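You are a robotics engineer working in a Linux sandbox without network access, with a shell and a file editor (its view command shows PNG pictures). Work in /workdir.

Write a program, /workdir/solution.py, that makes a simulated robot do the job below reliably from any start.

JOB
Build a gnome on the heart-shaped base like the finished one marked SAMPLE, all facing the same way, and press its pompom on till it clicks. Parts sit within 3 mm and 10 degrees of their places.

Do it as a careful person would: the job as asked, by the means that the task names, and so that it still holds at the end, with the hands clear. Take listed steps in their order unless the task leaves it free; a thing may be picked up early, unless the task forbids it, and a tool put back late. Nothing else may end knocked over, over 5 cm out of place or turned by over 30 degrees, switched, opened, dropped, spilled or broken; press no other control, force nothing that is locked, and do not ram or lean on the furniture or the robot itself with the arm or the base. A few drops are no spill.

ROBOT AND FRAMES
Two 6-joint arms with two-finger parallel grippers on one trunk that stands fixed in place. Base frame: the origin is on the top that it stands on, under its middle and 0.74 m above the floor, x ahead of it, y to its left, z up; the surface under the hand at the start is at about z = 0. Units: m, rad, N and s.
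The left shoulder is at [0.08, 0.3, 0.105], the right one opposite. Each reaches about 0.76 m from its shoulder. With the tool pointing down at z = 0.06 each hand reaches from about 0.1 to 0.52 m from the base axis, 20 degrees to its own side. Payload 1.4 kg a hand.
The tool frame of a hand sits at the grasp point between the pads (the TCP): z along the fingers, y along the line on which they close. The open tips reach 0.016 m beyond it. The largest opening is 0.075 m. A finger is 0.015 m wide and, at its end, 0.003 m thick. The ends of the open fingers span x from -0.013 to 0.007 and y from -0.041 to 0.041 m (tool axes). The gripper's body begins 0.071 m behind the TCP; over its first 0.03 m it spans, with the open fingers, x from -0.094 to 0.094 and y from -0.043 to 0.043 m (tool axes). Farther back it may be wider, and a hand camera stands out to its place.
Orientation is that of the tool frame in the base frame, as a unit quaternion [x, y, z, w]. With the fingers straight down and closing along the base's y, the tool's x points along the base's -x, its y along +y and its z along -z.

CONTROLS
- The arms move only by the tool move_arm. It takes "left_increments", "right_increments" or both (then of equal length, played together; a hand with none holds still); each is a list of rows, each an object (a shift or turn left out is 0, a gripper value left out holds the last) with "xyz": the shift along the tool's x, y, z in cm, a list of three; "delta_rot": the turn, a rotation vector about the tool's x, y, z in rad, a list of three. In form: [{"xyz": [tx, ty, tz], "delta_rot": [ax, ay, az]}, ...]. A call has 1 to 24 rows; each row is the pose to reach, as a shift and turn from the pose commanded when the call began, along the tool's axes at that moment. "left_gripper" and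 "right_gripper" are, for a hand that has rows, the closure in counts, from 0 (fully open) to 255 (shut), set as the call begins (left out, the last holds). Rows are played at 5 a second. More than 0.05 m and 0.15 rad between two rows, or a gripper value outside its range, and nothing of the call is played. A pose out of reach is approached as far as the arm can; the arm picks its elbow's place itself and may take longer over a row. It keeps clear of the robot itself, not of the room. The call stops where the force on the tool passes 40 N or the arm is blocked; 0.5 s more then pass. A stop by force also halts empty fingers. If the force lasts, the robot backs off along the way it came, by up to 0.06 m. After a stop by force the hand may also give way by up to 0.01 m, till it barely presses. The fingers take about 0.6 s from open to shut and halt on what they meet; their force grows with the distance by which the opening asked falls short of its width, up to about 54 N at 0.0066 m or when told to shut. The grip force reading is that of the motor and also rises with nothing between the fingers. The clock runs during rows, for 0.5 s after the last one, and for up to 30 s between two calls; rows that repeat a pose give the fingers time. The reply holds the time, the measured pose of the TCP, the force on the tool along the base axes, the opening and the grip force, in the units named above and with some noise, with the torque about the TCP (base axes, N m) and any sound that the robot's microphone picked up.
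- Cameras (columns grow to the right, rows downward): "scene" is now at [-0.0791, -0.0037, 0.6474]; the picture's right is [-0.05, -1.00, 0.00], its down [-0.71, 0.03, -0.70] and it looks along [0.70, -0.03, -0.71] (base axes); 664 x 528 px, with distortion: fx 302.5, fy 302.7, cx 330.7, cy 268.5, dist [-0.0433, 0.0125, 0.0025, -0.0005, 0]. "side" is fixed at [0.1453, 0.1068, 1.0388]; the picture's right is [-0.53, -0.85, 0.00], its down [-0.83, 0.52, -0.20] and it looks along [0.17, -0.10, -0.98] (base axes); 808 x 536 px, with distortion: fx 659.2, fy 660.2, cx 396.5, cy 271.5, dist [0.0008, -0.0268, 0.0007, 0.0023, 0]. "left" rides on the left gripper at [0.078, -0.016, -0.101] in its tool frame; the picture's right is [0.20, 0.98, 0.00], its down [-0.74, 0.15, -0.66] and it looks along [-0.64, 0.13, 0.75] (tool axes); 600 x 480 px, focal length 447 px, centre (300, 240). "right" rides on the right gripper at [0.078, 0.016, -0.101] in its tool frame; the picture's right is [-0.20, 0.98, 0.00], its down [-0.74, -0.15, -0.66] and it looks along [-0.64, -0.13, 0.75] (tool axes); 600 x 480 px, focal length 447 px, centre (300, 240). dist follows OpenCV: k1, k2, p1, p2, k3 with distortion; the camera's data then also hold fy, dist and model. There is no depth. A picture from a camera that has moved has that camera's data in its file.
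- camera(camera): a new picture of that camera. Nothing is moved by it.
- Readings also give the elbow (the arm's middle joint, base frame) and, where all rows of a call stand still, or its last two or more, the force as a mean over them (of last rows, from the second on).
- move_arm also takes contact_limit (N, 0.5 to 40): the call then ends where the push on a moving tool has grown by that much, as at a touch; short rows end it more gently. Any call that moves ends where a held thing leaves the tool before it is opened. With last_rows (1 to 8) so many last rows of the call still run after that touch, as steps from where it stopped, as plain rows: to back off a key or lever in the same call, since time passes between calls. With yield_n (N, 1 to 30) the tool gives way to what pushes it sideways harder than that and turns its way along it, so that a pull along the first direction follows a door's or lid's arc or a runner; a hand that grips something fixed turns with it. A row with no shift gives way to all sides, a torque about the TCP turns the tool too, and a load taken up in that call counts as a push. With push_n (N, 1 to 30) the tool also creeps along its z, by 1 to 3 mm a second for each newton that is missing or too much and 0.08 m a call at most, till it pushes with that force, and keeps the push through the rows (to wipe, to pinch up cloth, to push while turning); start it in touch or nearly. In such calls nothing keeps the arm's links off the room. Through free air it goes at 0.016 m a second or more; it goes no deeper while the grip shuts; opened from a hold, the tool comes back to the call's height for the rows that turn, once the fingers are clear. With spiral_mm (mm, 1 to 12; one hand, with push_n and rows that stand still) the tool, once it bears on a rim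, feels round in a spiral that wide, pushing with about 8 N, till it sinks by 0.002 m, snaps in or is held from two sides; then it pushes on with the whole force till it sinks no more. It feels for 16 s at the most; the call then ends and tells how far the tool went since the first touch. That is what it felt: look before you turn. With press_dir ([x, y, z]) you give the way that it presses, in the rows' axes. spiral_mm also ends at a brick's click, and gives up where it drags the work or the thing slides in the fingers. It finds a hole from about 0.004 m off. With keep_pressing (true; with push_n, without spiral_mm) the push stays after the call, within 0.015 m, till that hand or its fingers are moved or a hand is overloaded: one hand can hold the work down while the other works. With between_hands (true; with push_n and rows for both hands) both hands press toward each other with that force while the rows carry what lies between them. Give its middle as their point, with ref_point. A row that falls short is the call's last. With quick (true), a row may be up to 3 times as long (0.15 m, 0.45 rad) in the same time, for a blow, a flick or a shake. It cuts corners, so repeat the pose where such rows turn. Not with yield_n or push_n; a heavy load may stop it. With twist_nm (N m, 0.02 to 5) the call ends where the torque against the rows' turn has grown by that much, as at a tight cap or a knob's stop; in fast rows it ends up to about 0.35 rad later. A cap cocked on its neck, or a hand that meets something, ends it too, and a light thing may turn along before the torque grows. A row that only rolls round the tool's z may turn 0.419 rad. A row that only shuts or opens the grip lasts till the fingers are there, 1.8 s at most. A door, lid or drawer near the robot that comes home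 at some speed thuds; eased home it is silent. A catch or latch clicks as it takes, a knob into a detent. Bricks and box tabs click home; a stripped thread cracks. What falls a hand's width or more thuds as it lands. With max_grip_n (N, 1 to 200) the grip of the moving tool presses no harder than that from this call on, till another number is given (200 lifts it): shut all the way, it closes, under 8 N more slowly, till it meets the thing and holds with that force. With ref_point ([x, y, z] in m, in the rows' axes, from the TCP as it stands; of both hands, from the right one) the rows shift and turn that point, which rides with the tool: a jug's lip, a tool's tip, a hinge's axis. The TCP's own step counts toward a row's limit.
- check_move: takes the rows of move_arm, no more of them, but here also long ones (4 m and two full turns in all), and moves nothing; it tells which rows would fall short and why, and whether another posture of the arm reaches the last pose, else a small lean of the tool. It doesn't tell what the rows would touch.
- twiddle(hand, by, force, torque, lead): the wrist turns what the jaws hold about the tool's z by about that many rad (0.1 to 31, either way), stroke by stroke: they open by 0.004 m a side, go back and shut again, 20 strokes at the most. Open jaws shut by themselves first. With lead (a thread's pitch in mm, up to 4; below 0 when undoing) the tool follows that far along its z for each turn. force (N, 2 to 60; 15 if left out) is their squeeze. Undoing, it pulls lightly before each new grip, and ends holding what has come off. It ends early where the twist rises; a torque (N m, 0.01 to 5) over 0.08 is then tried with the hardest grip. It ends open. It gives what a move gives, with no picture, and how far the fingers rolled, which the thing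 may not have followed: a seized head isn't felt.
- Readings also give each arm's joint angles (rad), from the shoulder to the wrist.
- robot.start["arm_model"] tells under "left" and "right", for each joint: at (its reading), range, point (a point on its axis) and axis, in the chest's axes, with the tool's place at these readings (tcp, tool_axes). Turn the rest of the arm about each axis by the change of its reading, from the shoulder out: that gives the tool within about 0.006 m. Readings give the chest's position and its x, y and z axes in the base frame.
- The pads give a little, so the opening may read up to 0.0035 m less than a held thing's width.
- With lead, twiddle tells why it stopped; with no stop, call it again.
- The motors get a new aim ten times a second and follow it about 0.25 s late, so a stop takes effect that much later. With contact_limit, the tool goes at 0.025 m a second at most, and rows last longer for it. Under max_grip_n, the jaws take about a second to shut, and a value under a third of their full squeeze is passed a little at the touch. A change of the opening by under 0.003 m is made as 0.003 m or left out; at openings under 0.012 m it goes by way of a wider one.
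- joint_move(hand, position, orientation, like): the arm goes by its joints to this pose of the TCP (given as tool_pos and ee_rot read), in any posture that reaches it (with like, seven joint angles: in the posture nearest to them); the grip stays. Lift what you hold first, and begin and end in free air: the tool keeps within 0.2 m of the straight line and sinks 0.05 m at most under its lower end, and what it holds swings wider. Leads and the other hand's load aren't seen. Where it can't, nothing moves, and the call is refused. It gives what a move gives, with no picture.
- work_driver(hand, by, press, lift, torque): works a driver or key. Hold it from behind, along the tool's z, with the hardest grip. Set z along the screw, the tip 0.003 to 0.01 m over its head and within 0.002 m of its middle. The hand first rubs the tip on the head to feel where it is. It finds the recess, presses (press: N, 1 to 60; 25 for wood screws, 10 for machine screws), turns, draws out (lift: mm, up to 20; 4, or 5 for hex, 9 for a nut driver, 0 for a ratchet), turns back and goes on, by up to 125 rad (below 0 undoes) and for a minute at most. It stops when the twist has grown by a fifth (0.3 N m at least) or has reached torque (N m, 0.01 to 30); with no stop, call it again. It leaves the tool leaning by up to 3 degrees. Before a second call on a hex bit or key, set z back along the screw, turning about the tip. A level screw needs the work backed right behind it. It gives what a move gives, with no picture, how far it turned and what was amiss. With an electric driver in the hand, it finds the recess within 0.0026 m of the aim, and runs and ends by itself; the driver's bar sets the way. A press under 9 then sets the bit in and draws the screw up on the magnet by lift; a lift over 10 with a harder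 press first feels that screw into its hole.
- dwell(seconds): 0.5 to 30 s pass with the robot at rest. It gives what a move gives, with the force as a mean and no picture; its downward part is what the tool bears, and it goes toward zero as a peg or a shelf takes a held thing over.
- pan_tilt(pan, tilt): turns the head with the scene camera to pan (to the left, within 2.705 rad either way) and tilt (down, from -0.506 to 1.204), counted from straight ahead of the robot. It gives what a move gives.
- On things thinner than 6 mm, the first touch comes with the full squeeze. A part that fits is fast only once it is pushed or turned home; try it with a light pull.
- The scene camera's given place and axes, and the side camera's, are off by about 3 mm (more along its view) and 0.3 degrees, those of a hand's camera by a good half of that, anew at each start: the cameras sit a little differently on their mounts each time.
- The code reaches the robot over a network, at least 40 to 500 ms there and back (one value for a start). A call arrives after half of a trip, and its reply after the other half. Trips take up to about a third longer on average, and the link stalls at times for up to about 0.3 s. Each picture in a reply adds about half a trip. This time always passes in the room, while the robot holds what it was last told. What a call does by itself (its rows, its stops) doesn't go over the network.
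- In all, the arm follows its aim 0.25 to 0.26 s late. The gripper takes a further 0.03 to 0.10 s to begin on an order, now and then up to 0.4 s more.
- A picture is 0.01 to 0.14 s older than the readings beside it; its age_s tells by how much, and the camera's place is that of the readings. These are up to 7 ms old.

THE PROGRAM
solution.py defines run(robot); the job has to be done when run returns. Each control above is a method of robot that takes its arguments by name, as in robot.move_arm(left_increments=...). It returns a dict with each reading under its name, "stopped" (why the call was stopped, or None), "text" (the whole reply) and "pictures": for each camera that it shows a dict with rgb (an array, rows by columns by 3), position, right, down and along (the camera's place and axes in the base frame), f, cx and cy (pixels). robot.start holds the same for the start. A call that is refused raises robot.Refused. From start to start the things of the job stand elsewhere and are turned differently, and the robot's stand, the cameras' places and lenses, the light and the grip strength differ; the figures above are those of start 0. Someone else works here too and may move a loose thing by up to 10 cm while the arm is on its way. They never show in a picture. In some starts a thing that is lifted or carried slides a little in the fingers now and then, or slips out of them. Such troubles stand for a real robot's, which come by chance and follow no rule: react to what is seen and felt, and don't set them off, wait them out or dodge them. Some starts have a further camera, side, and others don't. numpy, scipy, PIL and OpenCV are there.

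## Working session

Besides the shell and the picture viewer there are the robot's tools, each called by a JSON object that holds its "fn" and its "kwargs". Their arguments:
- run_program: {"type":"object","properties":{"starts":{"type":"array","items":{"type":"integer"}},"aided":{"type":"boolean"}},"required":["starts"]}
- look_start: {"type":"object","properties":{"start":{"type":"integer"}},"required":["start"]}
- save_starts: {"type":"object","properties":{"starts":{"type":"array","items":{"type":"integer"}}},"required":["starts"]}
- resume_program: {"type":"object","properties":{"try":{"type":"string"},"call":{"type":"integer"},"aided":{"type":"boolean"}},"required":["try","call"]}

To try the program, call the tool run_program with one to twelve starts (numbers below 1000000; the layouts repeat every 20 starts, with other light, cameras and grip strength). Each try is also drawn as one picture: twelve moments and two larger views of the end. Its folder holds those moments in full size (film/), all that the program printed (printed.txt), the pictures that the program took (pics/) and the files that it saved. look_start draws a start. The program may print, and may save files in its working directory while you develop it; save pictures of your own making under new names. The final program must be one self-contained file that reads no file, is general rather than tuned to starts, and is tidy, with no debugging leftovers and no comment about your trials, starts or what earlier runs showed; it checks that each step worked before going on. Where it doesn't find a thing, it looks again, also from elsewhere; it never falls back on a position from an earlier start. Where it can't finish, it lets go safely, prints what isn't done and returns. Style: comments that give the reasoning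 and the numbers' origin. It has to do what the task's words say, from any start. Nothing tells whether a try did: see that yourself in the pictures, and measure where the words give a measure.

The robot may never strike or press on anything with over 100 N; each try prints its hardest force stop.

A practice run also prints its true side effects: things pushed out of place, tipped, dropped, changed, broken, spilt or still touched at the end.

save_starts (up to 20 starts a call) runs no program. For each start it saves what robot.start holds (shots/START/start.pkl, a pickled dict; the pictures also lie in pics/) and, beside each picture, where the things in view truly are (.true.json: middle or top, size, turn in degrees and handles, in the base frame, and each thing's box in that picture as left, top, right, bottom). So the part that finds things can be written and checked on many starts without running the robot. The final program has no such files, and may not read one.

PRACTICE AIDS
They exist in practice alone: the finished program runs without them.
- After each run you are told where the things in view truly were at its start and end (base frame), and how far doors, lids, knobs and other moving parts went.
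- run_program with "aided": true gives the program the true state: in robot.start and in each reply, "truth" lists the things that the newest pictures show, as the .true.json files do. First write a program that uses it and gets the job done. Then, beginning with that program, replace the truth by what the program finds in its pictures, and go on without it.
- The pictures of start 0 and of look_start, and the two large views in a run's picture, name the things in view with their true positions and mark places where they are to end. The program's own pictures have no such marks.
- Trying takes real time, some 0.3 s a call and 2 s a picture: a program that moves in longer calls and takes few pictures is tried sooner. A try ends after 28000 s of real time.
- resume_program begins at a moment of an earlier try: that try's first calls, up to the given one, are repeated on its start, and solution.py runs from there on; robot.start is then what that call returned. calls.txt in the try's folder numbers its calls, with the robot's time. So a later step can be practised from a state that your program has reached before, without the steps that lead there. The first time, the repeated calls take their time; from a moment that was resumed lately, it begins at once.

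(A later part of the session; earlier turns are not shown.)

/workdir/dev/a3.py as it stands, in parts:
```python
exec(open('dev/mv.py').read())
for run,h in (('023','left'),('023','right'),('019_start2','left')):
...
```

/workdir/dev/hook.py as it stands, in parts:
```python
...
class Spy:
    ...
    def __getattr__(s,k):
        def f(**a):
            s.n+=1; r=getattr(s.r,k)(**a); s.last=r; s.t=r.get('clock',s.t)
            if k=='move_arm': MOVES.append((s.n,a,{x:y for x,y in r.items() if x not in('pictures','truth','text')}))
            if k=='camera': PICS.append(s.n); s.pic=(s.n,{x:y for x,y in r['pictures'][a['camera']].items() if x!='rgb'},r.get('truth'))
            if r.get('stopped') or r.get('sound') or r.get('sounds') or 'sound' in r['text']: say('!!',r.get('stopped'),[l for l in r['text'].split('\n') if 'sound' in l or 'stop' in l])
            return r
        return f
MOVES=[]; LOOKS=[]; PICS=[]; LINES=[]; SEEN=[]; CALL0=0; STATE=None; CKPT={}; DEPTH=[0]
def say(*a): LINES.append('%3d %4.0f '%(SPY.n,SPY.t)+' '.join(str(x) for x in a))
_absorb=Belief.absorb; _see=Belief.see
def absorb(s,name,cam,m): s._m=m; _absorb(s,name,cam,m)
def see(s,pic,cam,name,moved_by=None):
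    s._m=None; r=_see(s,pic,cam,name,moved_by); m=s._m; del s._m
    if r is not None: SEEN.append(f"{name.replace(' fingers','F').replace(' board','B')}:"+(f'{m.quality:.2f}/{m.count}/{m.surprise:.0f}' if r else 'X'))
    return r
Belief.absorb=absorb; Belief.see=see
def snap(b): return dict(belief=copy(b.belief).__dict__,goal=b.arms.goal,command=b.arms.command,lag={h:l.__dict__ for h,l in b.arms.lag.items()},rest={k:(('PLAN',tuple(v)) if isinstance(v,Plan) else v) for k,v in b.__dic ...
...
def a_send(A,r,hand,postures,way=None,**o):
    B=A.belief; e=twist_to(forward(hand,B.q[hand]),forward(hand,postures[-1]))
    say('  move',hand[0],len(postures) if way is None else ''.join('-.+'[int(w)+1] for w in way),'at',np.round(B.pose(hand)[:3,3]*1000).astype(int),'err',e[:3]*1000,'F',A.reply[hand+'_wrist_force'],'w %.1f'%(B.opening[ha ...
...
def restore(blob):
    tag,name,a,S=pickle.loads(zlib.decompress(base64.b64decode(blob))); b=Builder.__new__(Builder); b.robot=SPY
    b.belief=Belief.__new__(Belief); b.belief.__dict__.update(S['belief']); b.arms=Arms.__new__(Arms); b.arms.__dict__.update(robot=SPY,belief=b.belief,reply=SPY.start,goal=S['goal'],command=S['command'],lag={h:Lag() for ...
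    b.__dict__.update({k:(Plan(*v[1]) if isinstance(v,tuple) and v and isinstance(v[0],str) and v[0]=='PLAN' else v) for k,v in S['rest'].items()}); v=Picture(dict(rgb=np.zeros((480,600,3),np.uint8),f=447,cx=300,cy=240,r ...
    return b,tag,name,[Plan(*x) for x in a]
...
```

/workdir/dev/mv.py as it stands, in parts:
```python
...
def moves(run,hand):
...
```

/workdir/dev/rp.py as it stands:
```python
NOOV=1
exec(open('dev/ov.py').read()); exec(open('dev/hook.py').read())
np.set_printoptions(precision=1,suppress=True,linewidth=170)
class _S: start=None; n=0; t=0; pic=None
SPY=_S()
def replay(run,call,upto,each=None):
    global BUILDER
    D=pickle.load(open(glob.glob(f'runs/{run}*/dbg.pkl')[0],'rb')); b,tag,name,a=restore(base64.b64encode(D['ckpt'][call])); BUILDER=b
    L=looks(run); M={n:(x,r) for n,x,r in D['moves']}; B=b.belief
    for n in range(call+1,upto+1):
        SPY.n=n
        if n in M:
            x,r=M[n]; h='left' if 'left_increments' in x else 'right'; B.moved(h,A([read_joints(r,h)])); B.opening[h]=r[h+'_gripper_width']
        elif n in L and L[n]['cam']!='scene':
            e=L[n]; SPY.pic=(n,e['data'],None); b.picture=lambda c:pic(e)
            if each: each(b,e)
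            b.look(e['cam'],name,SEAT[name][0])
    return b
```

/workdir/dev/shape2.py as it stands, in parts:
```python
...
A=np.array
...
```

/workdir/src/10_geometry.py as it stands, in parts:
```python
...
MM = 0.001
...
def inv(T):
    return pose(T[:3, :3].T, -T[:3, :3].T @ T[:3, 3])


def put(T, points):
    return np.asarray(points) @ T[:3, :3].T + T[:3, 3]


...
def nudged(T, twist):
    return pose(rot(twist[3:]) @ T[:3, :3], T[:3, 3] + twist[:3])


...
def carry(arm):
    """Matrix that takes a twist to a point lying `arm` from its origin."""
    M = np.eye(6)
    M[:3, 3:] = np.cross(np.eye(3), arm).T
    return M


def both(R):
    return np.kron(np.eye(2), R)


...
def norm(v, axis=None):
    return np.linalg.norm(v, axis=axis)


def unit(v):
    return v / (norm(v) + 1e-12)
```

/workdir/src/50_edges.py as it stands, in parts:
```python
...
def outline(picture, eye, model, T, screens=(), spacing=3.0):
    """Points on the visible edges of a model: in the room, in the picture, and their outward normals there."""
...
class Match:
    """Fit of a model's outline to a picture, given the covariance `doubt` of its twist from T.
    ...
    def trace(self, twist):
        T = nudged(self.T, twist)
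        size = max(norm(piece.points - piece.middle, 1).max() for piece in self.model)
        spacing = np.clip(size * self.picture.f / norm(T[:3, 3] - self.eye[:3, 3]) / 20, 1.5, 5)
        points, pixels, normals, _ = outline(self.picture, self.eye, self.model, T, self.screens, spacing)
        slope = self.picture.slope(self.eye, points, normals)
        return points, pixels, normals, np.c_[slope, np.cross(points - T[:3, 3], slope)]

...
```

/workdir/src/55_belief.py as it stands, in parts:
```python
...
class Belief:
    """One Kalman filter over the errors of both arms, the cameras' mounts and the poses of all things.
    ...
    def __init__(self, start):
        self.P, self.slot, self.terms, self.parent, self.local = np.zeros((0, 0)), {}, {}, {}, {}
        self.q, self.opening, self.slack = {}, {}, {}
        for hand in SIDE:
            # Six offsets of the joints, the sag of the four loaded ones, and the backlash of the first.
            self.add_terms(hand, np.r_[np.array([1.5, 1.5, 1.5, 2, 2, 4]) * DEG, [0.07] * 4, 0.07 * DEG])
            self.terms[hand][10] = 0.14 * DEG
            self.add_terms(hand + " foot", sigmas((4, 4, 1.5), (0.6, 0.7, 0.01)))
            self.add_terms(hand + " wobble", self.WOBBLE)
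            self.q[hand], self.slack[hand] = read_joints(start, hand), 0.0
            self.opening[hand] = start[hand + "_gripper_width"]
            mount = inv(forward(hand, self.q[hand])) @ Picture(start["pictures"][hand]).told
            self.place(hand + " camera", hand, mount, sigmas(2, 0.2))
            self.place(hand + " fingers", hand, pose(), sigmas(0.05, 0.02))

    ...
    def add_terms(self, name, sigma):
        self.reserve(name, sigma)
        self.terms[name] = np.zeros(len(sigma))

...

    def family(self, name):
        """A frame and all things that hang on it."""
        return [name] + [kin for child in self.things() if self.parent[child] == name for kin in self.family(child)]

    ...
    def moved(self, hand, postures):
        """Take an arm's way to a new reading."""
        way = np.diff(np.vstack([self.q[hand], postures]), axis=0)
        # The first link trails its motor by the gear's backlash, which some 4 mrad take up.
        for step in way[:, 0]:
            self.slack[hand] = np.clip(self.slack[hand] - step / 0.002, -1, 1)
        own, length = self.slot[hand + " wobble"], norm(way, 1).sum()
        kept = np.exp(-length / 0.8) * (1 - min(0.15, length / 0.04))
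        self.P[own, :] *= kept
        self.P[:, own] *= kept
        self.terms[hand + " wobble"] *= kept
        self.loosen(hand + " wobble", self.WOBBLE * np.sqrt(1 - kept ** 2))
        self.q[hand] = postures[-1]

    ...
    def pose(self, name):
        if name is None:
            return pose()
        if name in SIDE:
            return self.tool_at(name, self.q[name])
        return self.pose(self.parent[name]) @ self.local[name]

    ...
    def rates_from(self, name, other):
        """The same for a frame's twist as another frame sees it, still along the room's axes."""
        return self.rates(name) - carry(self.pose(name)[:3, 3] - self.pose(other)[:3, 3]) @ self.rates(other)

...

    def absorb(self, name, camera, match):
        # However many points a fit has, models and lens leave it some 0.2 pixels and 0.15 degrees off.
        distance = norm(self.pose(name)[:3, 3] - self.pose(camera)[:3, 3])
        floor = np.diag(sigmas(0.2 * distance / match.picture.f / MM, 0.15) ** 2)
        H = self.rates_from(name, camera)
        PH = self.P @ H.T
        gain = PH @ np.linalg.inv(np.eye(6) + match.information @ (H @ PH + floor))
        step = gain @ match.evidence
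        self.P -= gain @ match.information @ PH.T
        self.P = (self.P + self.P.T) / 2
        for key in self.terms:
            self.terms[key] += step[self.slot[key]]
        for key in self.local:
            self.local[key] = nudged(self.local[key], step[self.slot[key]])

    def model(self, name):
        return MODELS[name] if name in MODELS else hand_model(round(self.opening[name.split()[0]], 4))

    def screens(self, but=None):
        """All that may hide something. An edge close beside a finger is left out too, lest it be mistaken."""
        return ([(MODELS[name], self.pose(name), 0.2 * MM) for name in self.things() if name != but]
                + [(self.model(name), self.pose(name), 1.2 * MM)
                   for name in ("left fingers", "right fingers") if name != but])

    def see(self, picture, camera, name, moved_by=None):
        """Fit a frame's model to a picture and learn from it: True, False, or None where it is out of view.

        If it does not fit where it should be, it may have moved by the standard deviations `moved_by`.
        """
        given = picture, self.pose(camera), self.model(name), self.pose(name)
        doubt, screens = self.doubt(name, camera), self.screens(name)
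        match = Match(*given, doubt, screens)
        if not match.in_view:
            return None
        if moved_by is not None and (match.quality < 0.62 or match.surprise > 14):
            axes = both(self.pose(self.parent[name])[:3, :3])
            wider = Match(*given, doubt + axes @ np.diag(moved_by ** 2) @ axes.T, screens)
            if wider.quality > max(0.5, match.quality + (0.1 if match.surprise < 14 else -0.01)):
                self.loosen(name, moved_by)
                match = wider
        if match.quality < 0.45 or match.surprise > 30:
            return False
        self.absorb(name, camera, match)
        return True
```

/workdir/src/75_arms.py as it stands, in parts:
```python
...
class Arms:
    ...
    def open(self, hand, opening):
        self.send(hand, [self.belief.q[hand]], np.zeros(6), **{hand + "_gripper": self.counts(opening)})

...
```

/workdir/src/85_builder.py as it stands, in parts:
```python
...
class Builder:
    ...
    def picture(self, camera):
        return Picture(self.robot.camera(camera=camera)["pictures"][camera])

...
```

```bash
cd /workdir; python - <<'E'
p='src/55_belief.py'; s=open(p).read()
i=s.index("    def absorb(self"); j=s.index("    def model(self")
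s=s[:i]+'''    def view_bias(self, name, camera, points, f):
        """Name and rates of the error that a thing's fit has in one view, from flaws of its model and the light.

        It stays while the view does, so that looking twice tells what has changed but makes nothing surer.
        """
        key, T, eye = f"{name} from {camera}", self.pose(name), self.pose(camera)
        middle, view = points.mean(0), put(inv(T), eye[:3, 3])
        ray = middle - eye[:3, 3]
        if key not in self.terms:
            self.add_terms(key, np.ones(6))
        self.fade(key, np.exp(-norm(view - self.views.get(key, view)) / (0.3 * norm(ray))), np.ones(6))
        self.views[key] = view
        # Edges are some 0.3 pixels off. That tells little on place and roll, more on distance and lean.
        error = np.hypot(0.3 * norm(ray) / f, 0.08 * MM)
        angle = error / np.sqrt(points.var(0).sum())
        right = unit(np.cross(eye[:3, 1], ray))
        axes = np.c_[right, np.cross(unit(ray), right), unit(ray)]
        sizes = np.diag([error, error, 1.3 * angle * norm(ray), 2.5 * angle, 2.5 * angle, angle])
        return key, carry(T[:3, 3] - middle) @ both(axes) @ sizes

    def absorb(self, H, match, noise):
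        PH = self.P @ H.T
        gain = PH @ np.linalg.inv(np.eye(6) + match.information @ (H @ PH + noise))
        step = gain @ match.evidence
        self.P -= gain @ match.information @ PH.T
        self.P = (self.P + self.P.T) / 2
        for key in self.terms:
            self.terms[key] += step[self.slot[key]]
        for key in self.local:
            self.local[key] = nudged(self.local[key], step[self.slot[key]])

'''+s[j:]
i=s.index("        given = picture, self.pose(camera)")
s=s[:i]+'''        eye, model, screens = self.pose(camera), self.model(name), self.screens(name)
        points = outline(picture, eye, model, self.pose(name), screens)[0]
        if len(points) < 8:
            return None
        key, bias = self.view_bias(name, camera, points, picture.f)
        H = self.rates_from(name, camera)
        H[:, self.slot[key]] = bias
        noise = 0.4 ** 2 * bias @ bias.T
        given, doubt = (picture, eye, model, nudged(self.pose(name), bias @ self.terms[key])), H @ self.P @ H.T + noise
        match = Match(*given, doubt, screens)
        if not match.in_view:
            return None
        if moved_by is not None and (match.quality < 0.62 or match.surprise > 16):
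            axes = both(self.pose(self.parent[name])[:3, :3])
            wider = Match(*given, doubt + axes @ np.diag(moved_by ** 2) @ axes.T, screens)
            if wider.quality > max(0.5, match.quality + (0.1 if match.surprise < 16 else -0.01)):
                self.loosen(name, moved_by)
                match = wider
        if match.quality < 0.45 or match.surprise > 30:
            return False
        self.absorb(H, match, noise)
        return True


'''
old=s[s.index("        own, length = self.slot[hand + \" wobble\"]"):s.index("        self.q[hand] = postures[-1]")]
s=s.replace(old,'''        length = norm(way, 1).sum()
        self.fade(hand + " wobble", np.exp(-length / 0.8) * (1 - min(0.15, length / 0.04)), self.WOBBLE)
''')
s=s.replace('''    def family(self, name):''','''    def fade(self, name, kept, sigma):
        """Keep a share of what is known about errors that change by chance."""
        self.P[self.slot[name], :] *= kept
        self.P[:, self.slot[name]] *= kept
        self.terms[name] *= kept
        self.loosen(name, sigma * np.sqrt(1 - kept ** 2))

    def family(self, name):''')
s=s.replace("self.q, self.opening, self.slack = {}, {}, {}","self.q, self.opening, self.slack, self.views = {}, {}, {}, {}")
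open(p,'w').write(s)
p='dev/hook.py'; s=open(p).read()
s=s.replace("def absorb(s,name,cam,m): s._m=m; _absorb(s,name,cam,m)","def absorb(s,H,m,n): s._m=m; _absorb(s,H,m,n)")
s=s.replace("b.belief.__dict__.update(S['belief']);","b.belief.views={}; b.belief.__dict__.update(S['belief']);")
s=s.replace("s._m=None; r=_see(s,pic,cam,name,moved_by); m=s._m; del s._m","s._m=None; t=s.P[s.slot[name],s.slot[name]].trace(); s._w=0; r=_see(s,pic,cam,name,moved_by); m=s._m; w=s._w; del s._m,s._w")
s=s.replace("{m.surprise:.0f}' if r else 'X'))","{m.surprise:.0f}'+'!'*w if r else 'X'))")
s=s.replace("Belief.absorb=absorb;","""_loosen=Belief.loosen
def loosen(s,n,sg):
    if n in s.local and hasattr(s,'_w'): s._w=1
    _loosen(s,n,sg)
Belief.loosen=loosen; Belief.absorb=absorb;""")
s=s.replace("if r.get('stopped') or r.get('sound') or r.get('sounds') or 'sound' in r['text']: say('!!',r.get('stopped'),[l for l in r['text'].split('\\n') if 'sound' in l or 'stop' in l])","if r.get('stopped') or r.get('heard'): say('!!',r.get('stopped') or '',r.get('heard') or '')")
s=s.replace("    B=A.belief; e=twist_to","    MOVES[-1][2].update(goal=postures[-1],way=way,lag=A.lag[hand].values.copy()); B=A.belief; e=twist_to")
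open(p,'w').write(s)
E
cat > dev/a4.py <<'E'
exec(open('dev/rp.py').read())
b=replay('023',268,350)
import re
for x in LINES: print(re.sub(r'(leftF|sample|nose|shoes|body):\S+ ','',x)[:150])
exec(open('dev/mv.py').read())
M=moves('023','right'); W={int(l.split()[0]):l.split()[4] for l in open('runs/023_start3/log.txt') if ' move r ' in l and len(l.split()[4])==6}
S=[(A(['-.+'.index(c)-1 for c in W[b['n']]]),(b['j']-a['j'])*1000) for a,b in zip(M,M[1:]) if b['n'] in W and 276<b['n']<790 and W[b['n']] not in('.+....','.-....','......')]
for j in range(6):
    on=A([w[j]*d[j] for w,d in S if w[j]]); off=A([d[j] for w,d in S if not w[j]])
    print(j+1,len(on),np.histogram(on,[-9,.5,1.5,2.5,3.5,5.5,7.5,10.5,50])[0],'held rms %.1f'%off.std())
E
python dev/a4.py
```

```text
272    0 look r  stake:0.70/261/0 base:0.82/94/6 beard:0.85/104/1  [stake xy [-1.3  0.7] z 37.1 (entry+20.1) rot [ 0.2 -0.0 -0.0]]
273    0 look l  base:0.89/140/1 stake:0.70/147/6 beard:0.83/129/2  [stake xy [-1.2  0.3] z 37.7 (entry+20.7) rot [0.3 0.0 0.0]]
275    0 look r  stake:0.69/261/0 base:0.82/110/1 beard:0.81/112/1  [stake xy [-0.2 -2.0] z 20.6 (entry+3.6) rot [-0.3 -0.1  0.5]]
276    0 look l  base:0.89/140/2 stake:0.69/122/0 beard:0.81/127/2  [stake xy [-0.2 -2.0] z 20.6 (entry+3.6) rot [-0.3 -0.1  0.5]]
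287    0 look r  stake:0.67/261/1 base:0.84/110/3 beard:0.83/115/0  [stake xy [ 0.2 -1.5] z 17.8 (entry+0.8) rot [-0.2 -0.1 -0.3]]
288    0 look l  base:0.88/140/1! stake:0.71/128/1 beard:0.82/125/2  [stake xy [ 1.9 -2.0] z 18.0 (entry+1.0) rot [-0.2 -0.1 -0.5]]
299    0 look r  stake:0.69/261/0 base:0.82/118/0! beard:0.83/104/0  [stake xy [-2.5  1.2] z 21.5 (entry+4.5) rot [ 0.3  0.5 -0.6]]
300    0 look l  base:0.91/138/2! stake:0.72/145/3 beard:0.81/128/2  [stake xy [0.1 0.4] z 21.7 (entry+4.7) rot [ 0.3  0.5 -0.8]]
311    0 look r  stake:0.70/261/0 base:0.84/117/0! beard:0.83/107/0  [stake xy [-2.4  0.5] z 20.8 (entry+3.8) rot [-0.1  0.4  0.2]]
312    0 look l  base:0.90/141/2! stake:0.70/142/1 beard:0.83/129/1  [stake xy [ 0.3 -0.2] z 21.0 (entry+4.0) rot [-0.1  0.4 -0.1]]
323    0 look r  stake:0.69/261/0 base:0.81/119/3! beard:0.83/111/1  [stake xy [-3.7  1.5] z 19.2 (entry+2.2) rot [0.1 0.7 0.1]]
324    0 look l  base:0.91/139/2! stake:0.67/146/5 beard:0.83/126/1  [stake xy [-0.3  0.9] z 19.4 (entry+2.4) rot [ 0.1  0.7 -0.2]]
334    0 look r  stake:0.70/260/0 base:0.84/120/1! beard:0.84/110/0  [stake xy [-2.6  0.4] z 19.6 (entry+2.6) rot [-0.0  0.7 -0.4]]
335    0 look l  base:0.89/142/3! stake:0.66/143/1 beard:0.84/132/1  [stake xy [ 1.6 -0.7] z 19.7 (entry+2.7) rot [ 0.0  0.6 -0.8]]
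337    0 look r  stake:0.68/261/0 base:0.80/120/1! beard:0.82/111/0  [stake xy [-1.9 -0.0] z 17.5 (entry+0.5) rot [-0.2  0.5 -0.4]]
338    0 look l  base:0.91/141/2! stake:0.68/138/6 beard:0.84/135/0  [stake xy [ 2.1 -0.9] z 17.6 (entry+0.6) rot [-0.2  0.4 -0.8]]
344    0 look r  stake:0.69/260/0 base:0.80/120/2! beard:0.83/108/0  [stake xy [-3.0  0.7] z 18.9 (entry+1.9) rot [-0.0  0.7 -0.3]]
345    0 look l  base:0.91/141/1! stake:0.67/145/1 beard:0.85/135/0  [stake xy [0.9 0.1] z 18.8 (entry+1.8) rot [ 0.0  0.7 -0.8]]
349    0 look r  stake:0.70/260/0 base:0.83/117/1! beard:0.82/107/0  [stake xy [-3.5  1.8] z 21.1 (entry+4.1) rot [ 0.4  0.9 -0.5]]
350    0 look l  base:0.91/141/1! stake:0.68/151/0 beard:0.86/134/0  [stake xy [0.4 1.0] z 21.2 (entry+4.2) rot [ 0.4  0.9 -0.9]]
1 20 [4 2 2 1 7 3 0 1] held rms 1.0
2 135 [20 11 39 11 23  6  8 17] held rms 0.8
3 251 [74 15 35 10 42 30 14 31] held rms 1.3
4 30 [ 4  1  2  0  3  3  5 12] held rms 2.2
5 75 [ 2  3 12 15 23  7  6  7] held rms 1.0
6 163 [ 9  4  7 13 36 34 28 32] held rms 0.7
```

```bash
cd /workdir; ls; wc -l src/*
```

```text
dev
pics
runs
shots
solution.py
src
start0
v
  105 src/10_geometry.py
   86 src/20_kinematics.py
  100 src/30_solids.py
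   98 src/40_models.py
  199 src/50_edges.py
  245 src/55_belief.py
  129 src/60_search.py
  134 src/70_room.py
  149 src/75_arms.py
  159 src/80_plans.py
  333 src/85_builder.py
 1737 total
```

```bash
cd /workdir; cat src/10_geometry* src/20_kinematics* src/30_solids* src/40_models*
```

```text
from collections import namedtuple
from copy import copy
from functools import lru_cache
from itertools import product

import cv2
import numpy as np
from scipy.sparse.csgraph import dijkstra
from scipy.spatial import ConvexHull
from scipy.spatial.distance import cdist
from scipy.spatial.transform import Rotation

MM = 0.001
DEG = np.pi / 180
UP = np.array([0.0, 0.0, 1.0])


# ---------------------------------------------------------------- poses
# A pose is a 4 x 4 matrix. A twist is a shift of its origin and a turn about
# that origin, six numbers along the axes of the frame that the pose is given in.

def rot(v):
    return cv2.Rodrigues(np.array(v, float))[0]


def turn_of(R):
    return Rotation.from_matrix(R).as_rotvec()


def rot_x(a):
    c, s = np.cos(a), np.sin(a)
    return np.array([[1, 0, 0], [0, c, -s], [0, s, c]])


def rot_y(a):
    c, s = np.cos(a), np.sin(a)
    return np.array([[c, 0, s], [0, 1, 0], [-s, 0, c]])


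def rot_z(a):
    c, s = np.cos(a), np.sin(a)
    return np.array([[c, -s, 0], [s, c, 0], [0, 0, 1]])


def pose(R=np.eye(3), p=(0, 0, 0)):
    T = np.eye(4)
    T[:3, :3], T[:3, 3] = R, p
    return T


def standing(x, y, z, yaw=0.0):
    return pose(rot_z(yaw), (x, y, z))


def inv(T):
    return pose(T[:3, :3].T, -T[:3, :3].T @ T[:3, 3])


def put(T, points):
    return np.asarray(points) @ T[:3, :3].T + T[:3, 3]


def shifted(T, shift):
    return pose(T[:3, :3], T[:3, 3] + shift)


def nudged(T, twist):
    return pose(rot(twist[3:]) @ T[:3, :3], T[:3, 3] + twist[:3])


def twist_to(T, start):
    return np.r_[T[:3, 3] - start[:3, 3], turn_of(T[:3, :3] @ start[:3, :3].T)]


def carry(arm):
    """Matrix that takes a twist to a point lying `arm` from its origin."""
    M = np.eye(6)
    M[:3, 3:] = np.cross(np.eye(3), arm).T
    return M


def both(R):
    return np.kron(np.eye(2), R)


def yaw_of(T):
    return np.arctan2(T[1, 0] - T[0, 1], T[0, 0] + T[1, 1])


def tilt_of(T):
    return np.arccos(np.clip(T[2, 2], -1, 1))


def wrap(a, period=2 * np.pi):
    return (a + period / 2) % period - period / 2


def norm(v, axis=None):
    return np.linalg.norm(v, axis=axis)


def unit(v):
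    return v / (norm(v) + 1e-12)


# ---------------------------------------------------------------- arm kinematics
# Lengths and ranges are those of the robot's arm_model, read with the upper
# arm upright and the tool pointing down. Its third joint is a dummy and left out.

SIDE = {"left": 1, "right": -1}
OTHER = {"left": "right", "right": "left"}
JOINT_MIN = np.array([-2.583, -1.535, 0.035, -1.535, 0.035, -2.059])
JOINT_MAX = np.array([3.019, 2.059, 3.054, 1.535, 3.106, 2.059])
SHOULDER = np.array([0.02, 0, 0.105])
UPPER_ARM = 0.264
FOREARM = np.array([0.245, 0, 0.06])
WRIST_DROP = 0.074
WRIST_TO_TCP = np.array([0.044, 0, 0.1663])
TOOL_DOWN = np.diag([-1.0, 1, -1])


def arm_foot(hand):
    return np.array([0.06, 0.3 * SIDE[hand], 0])


def attitude(azimuth, pitch):
    """Tool axes with the jaws closing level, the fingers leaning out of the vertical by `pitch`."""
    return rot_z(azimuth) @ rot_y(-pitch) @ TOOL_DOWN


def linkage(hand, q):
    """Tool pose, and a point on and the direction of each joint's axis."""
    s = SIDE[hand]
    plane = rot_z(-s * q[0])
    fore = q[1] + q[2] - np.pi / 2
    link = plane @ rot_y(fore + q[3] - np.pi / 2)
    shoulder = arm_foot(hand) + plane @ SHOULDER
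    elbow = shoulder + plane @ rot_y(q[1])[:, 2] * UPPER_ARM
    wrist = elbow + plane @ rot_y(fore) @ FOREARM
    centre = wrist - link[:, 2] * WRIST_DROP
    flange = link @ rot_x(s * (q[4] - np.pi / 2))
    R = flange @ rot_z(s * q[5]) @ TOOL_DOWN
    points = np.array([arm_foot(hand), shoulder, elbow, wrist, centre, centre])
    axes = np.array([-s * UP, plane[:, 1], plane[:, 1], plane[:, 1], s * link[:, 0], s * flange[:, 2]])
    return pose(R, centre + R @ WRIST_TO_TCP), points, axes


def forward(hand, q):
    return linkage(hand, q)[0]


def jacobian(hand, q):
    T, points, axes = linkage(hand, q)
    return np.vstack([np.cross(axes, T[:3, 3] - points).T, axes.T])


def inverse(hand, T, margin=None):
    """Elbow-up joint angles; with a margin, None unless all of them keep it to their limits."""
    s = SIDE[hand]
    centre = T[:3, 3] - T[:3, :3] @ WRIST_TO_TCP - arm_foot(hand)
    azimuth = np.arctan2(centre[1], centre[0])
    M = rot_z(-azimuth) @ T[:3, :3] @ TOOL_DOWN
    pitch = np.arctan2(M[0, 2], M[2, 2])
    side, roll = -np.arcsin(np.clip(M[1, 2], -1, 1)), np.arctan2(M[1, 0], M[1, 1])
    x = np.hypot(centre[0], centre[1]) - SHOULDER[0] + WRIST_DROP * np.sin(pitch)
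    z = centre[2] - SHOULDER[2] + WRIST_DROP * np.cos(pitch)
    reach, length = np.hypot(x, z), norm(FOREARM)
    # A nearly stretched elbow turns much for a small step of the tool.
    if margin is not None and not 0.12 < reach < UPPER_ARM + length - 0.003 - 0.1 * margin:
        return None
    cosine = (UPPER_ARM ** 2 + reach ** 2 - length ** 2) / (2 * UPPER_ARM * reach)
    upper = np.arctan2(x, z) - np.arccos(np.clip(cosine, -1, 1))
    fore = (np.arctan2(x - UPPER_ARM * np.sin(upper), z - UPPER_ARM * np.cos(upper))
            - np.arctan2(FOREARM[0], FOREARM[2]))
    q = np.array([-s * azimuth, upper, fore - upper + np.pi / 2, pitch - fore + np.pi / 2,
                  s * side + np.pi / 2, s * roll])
    if margin is not None and (np.any(q < JOINT_MIN + margin) or np.any(q > JOINT_MAX - margin)):
        return None
    return q


def weight_levers(hand, q):
    """Lever of the weight that hangs beyond each joint; the links bend in proportion to it."""
    T, points, axes = linkage(hand, q)
    masses = np.array([points[2], points[3], points[4] + 0.06 * T[:3, 2]])
    levers = np.zeros(6)
    for joint, first in ((1, 0), (2, 1), (3, 2), (4, 2)):
        levers[joint] = -axes[joint] @ np.cross(masses[first:].mean(0) - points[joint], UP)
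    return levers


# ---------------------------------------------------------------- shapes
# A model is a list of convex solids and flat marks. Both can tell which of
# their edges an eye sees, and a solid also which points it hides from that eye.

class Solid:
    def __init__(self, points, drawn=True, crease=25 * DEG):
        points = np.asarray(points, float) * MM
        hull = ConvexHull(points)
        faces = hull.equations
        self.drawn = drawn
        self.planes = faces[np.unique(faces.round(5), axis=0, return_index=True)[1]]
        i, k = np.nonzero(hull.neighbors > np.arange(len(faces))[:, None])
        j = hull.neighbors[i, k]
        cosine = (faces[i, :3] * faces[j, :3]).sum(1)
        bent = cosine < 1 - 1e-7
        i, j, k = i[bent], j[bent], k[bent]
        self.a, self.b = points[hull.simplices[i, (k + 1) % 3]], points[hull.simplices[i, (k + 2) % 3]]
        self.normals = faces[i, :3], faces[j, :3]
        self.sharp = cosine[bent] < np.cos(crease)
        self.points = points[hull.vertices]
        self.middle = (points.min(0) + points.max(0)) / 2
        self.radius = norm(points - self.middle, 1).max()

    def edges(self, eye):
        one, two = (((eye - self.a) * n).sum(1) > 0 for n in self.normals)
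        seen = (one ^ two) | (one & two & self.sharp)
        return self.a[seen], self.b[seen]

    def hides(self, points, eye, grow):
        way = eye - points
        t = np.clip(((self.middle - points) * way).sum(1) / (way * way).sum(1), 0, 1)
        hidden = norm(points + t[:, None] * way - self.middle, 1) < self.radius + grow
        if hidden.any():
            height = points[hidden] @ self.planes[:, :3].T + self.planes[:, 3] - grow
            rate = way[hidden] @ self.planes[:, :3].T
            rate[abs(rate) < 1e-12] = 1e-12
            t = -height / rate
            hidden[hidden] = np.where(rate < 0, t, 0).max(1).clip(0) < np.where(rate > 0, t, 1).min(1)
        return hidden

    def distance(self, points):
        """A lower bound of each point's distance; it is exact opposite a face."""
        far = norm(points - self.middle, 1) - self.radius
        near = far < 0.08
        far[near] = np.maximum(far[near], (points[near] @ self.planes[:, :3].T + self.planes[:, 3]).max(1))
        return far


class Mark:
    """A closed line on an upward face: the rim of a hole or of a plate."""
    drawn = True

    def __init__(self, points):
        self.points = self.a = np.asarray(points, float) * MM
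        self.b = np.roll(self.a, 1, 0)
        self.middle = (self.a.min(0) + self.a.max(0)) / 2

    def edges(self, eye):
        count = len(self.a) if unit(eye - self.middle)[2] > 0.1 else 0
        return self.a[:count], self.b[:count]

    def hides(self, points, eye, grow):
        return np.zeros(len(points), bool)


def level(outline, z):
    return np.c_[outline, np.full(len(outline), z)]


def circle(radius, middle=(0, 0), corners=36):
    a = np.arange(corners) * 2 * np.pi / corners
    return np.c_[np.cos(a), np.sin(a)] * radius + middle


def rectangle(width, depth, middle=(0, 0)):
    return np.array([[1, 1], [-1, 1], [-1, -1], [1, -1]]) * [width / 2, depth / 2] + middle


def mirrored(half):
    half = np.asarray(half, float)
    return np.vstack([half, half[half[:, 0] > 0][::-1] * [-1, 1]])


def loft(sections, **options):
    return Solid(np.vstack([level(outline, z) for outline, z in sections]), **options)


def prism(outline, bottom, top, **options):
    return loft([(outline, bottom), (outline, top)], **options)


def lathe(profile, middle=(0, 0), **options):
    return loft([(circle(radius, middle), z) for radius, z in profile], **options)


def ball(radius, height, lowest=-88 * DEG):
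    return lathe([(radius * np.cos(a), height + radius * np.sin(a))
                  for a in np.linspace(lowest, 88 * DEG, 17)], crease=90 * DEG)


# ---------------------------------------------------------------- the kit
# Millimetres, measured on close-ups of the parts. A model stands on its origin
# and faces its -y. Solids that are not drawn only hide and obstruct.

HEART = np.array([[0, 40.3], [0.5, 42.1], [4.9, 49.4], [12.3, 59.7], [22.9, 69.9], [36.2, 76.8], [50.5, 78.4],
                  [63.9, 74.0], [75.0, 64.7], [82.5, 51.6], [85.0, 36.2], [82.3, 20.4], [75.0, 5.3], [63.9, -9.1],
                  [50.4, -22.7], [36.2, -36.0], [22.9, -48.7], [12.2, -60.3], [4.6, -69.8], [0, -75.7]])
POST, POST_TOP = (-14, 20), 128.3
SLOT = (52, 32)
NOSE_HOLE = (0, -33.5)
BALL_HEIGHT = {"nose": 16.0, "pompom": 11.5}


def plate(bottom):
    return [Mark(level(mirrored(HEART), bottom + 20))] + [
        prism(HEART * [side, 1], bottom, bottom + 20, drawn=False) for side in (1, -1)]


def slab(width, depth, height):
    return [Mark(level(rectangle(width, depth), height)), prism(rectangle(width, depth), 0, height, drawn=False)]


def square_hole(height):
    return Mark(level(rectangle(9.65, 9.65), height))


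def toe(side):
    sole = circle(1, corners=24) * [12.5, 19.45] @ rot_z(side * 10 * DEG)[:2, :2].T
    return loft([(sole * size + [side * 15.5, -27], z) for size, z in
                 [(0.8, 0), (1, 3), (0.965, 9), (0.555, 14.1), (0.05, 15.9)]], crease=90 * DEG)


def stake_half(side):
    return Solid([[side * x * 0.319, y, 77.6 + z * 0.310] for x, z in HEART for y in (-2.4, 2.4)], crease=50 * DEG)


MODELS = {
    "base": plate(0) + [Mark(level(rectangle(12.4, 4.7, SLOT), 20)),
                        loft([(rectangle(side, side, POST), z) for side, z in
                              [(8.95, 20), (8.95, POST_TOP - 1.9), (6.95, POST_TOP)]], crease=40 * DEG)],
    "sample": slab(190, 170, 30) + plate(30) + [
        lathe([(30, 50), (30, 140), (13, 242)], POST, drawn=False),
        prism(rectangle(56, 40, (-14, -10)), 50, 148, drawn=False),
        prism(rectangle(55, 6, SLOT), 50, 137, drawn=False)],
    "beard board": slab(190, 200, 15) + [lathe([(21.9, 15), (21.9, 68.8)], (-45, 60)),
                                         prism(rectangle(9, 9, (-45, 60)), 69, 80, drawn=False)],
    "hat board": slab(190, 200, 28),
    "shoes": [lathe([(20, 0), (21, 2.5), (21, 13), (20.1, 16)], crease=50 * DEG), square_hole(16), toe(1), toe(-1)],
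    "body": [lathe([(25.3, 0), (27.5, 5), (27.9, 11), (27.4, 20), (25.7, 32), (22.2, 55)], crease=50 * DEG),
             square_hole(55)],
    "beard": [lathe([(22.55, 0), (22.55, 12)]), square_hole(12),
              prism(mirrored([[20.1, -5], [19.1, -29.6], [8, -42.1]]), 0.5, 8.35),
              Mark(level(circle(3.0, NOSE_HOLE, 16), 8.35)),
              Solid([[side * x, y, z] for side in (1, -1) for x, y, z in
                     [(22, -22, 0), (22, -22, -12), (18, -34, 0), (16, -34, -14), (6, -42, 0), (5, -42, -20),
                      (1, -36, -47), (8, -28, -25)]], drawn=False)],
    "nose": [ball(9.5, BALL_HEIGHT["nose"]), lathe([(2.25, 0), (2.25, 8)])],
    "stake": [stake_half(1), stake_half(-1), prism(rectangle(11.7, 3.5), 0, 66)],
    "hat": [lathe([(22.8, 0), (23.5, 3), (23.2, 7), (22.2, 13), (6.15, 84.1)], crease=40 * DEG),
            lathe([(2.8, 84.1), (2.8, 92.9), (1.8, 93.9)], crease=90 * DEG)],
    "pompom": [ball(12.46, BALL_HEIGHT["pompom"], -67 * DEG)],
}

# Where the kit keeps each part. This is only where to look first.
STOCK = {"shoes": ("beard board", (-45, -35, 15)), "body": ("beard board", (45, 50, 15)),
         "beard": ("beard board", (-45, 60, 69)), "nose": ("beard board", (45, -55, 7.2)),
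         "stake": ("hat board", (-45, 75, 3)), "hat": ("hat board", (55, 55, 28)),
         "pompom": ("hat board", (-20, -42, 28))}
BOARD_HEIGHT = {"beard board": 15 * MM, "hat board": 28 * MM}

# Where each part ends, as on the sample.
SEAT = {"shoes": ("base", (*POST, 20)), "body": ("base", (*POST, 36)), "beard": ("base", (*POST, 91)),
        "nose": ("beard", (*NOSE_HOLE, 1.3)), "stake": ("base", (*SLOT, 3)), "hat": ("base", (*POST, 103)),
        "pompom": ("hat", (0, 0, 85))}


def offset(millimetres):
    return pose(p=np.array(millimetres) * MM)


# ---------------------------------------------------------------- the hands
# Millimetres in the tool frame, measured with one hand's camera on the other hand.

# Sections of a finger: z, least and greatest x, and its inner and outer face beyond half the opening.
FINGER = np.array([[15, -5.06, 5.71, 0, 2.7], [2.4, -16.66, 5.93, 0, 4.84], [-11.66, -29.16, 5.77, 0.73, 7.44],
                   [-36, -52.2, 5.83, 2.5, 17.5], [-60, -90, 7, 2.5, 28]])
FULL_OPENING = 0.0751
HAND_BODY = [prism(rectangle(115, 130, (-37, 0)), -90, -58, drawn=False),
             lathe([(32, -200), (32, -90)], (-44, 0), drawn=False)]


@lru_cache(64)
def hand_model(opening):
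    def section(side, z, low, high, inner, outer):
        return [[x, side * (opening / MM / 2 + y), z] for x in (low, high) for y in (inner, outer)]

    return HAND_BODY + [Solid(section(side, *FINGER[k]) + section(side, *FINGER[k + 1]), k < 2, 100 * DEG)
                        for k in range(4) for side in (1, -1)]
```

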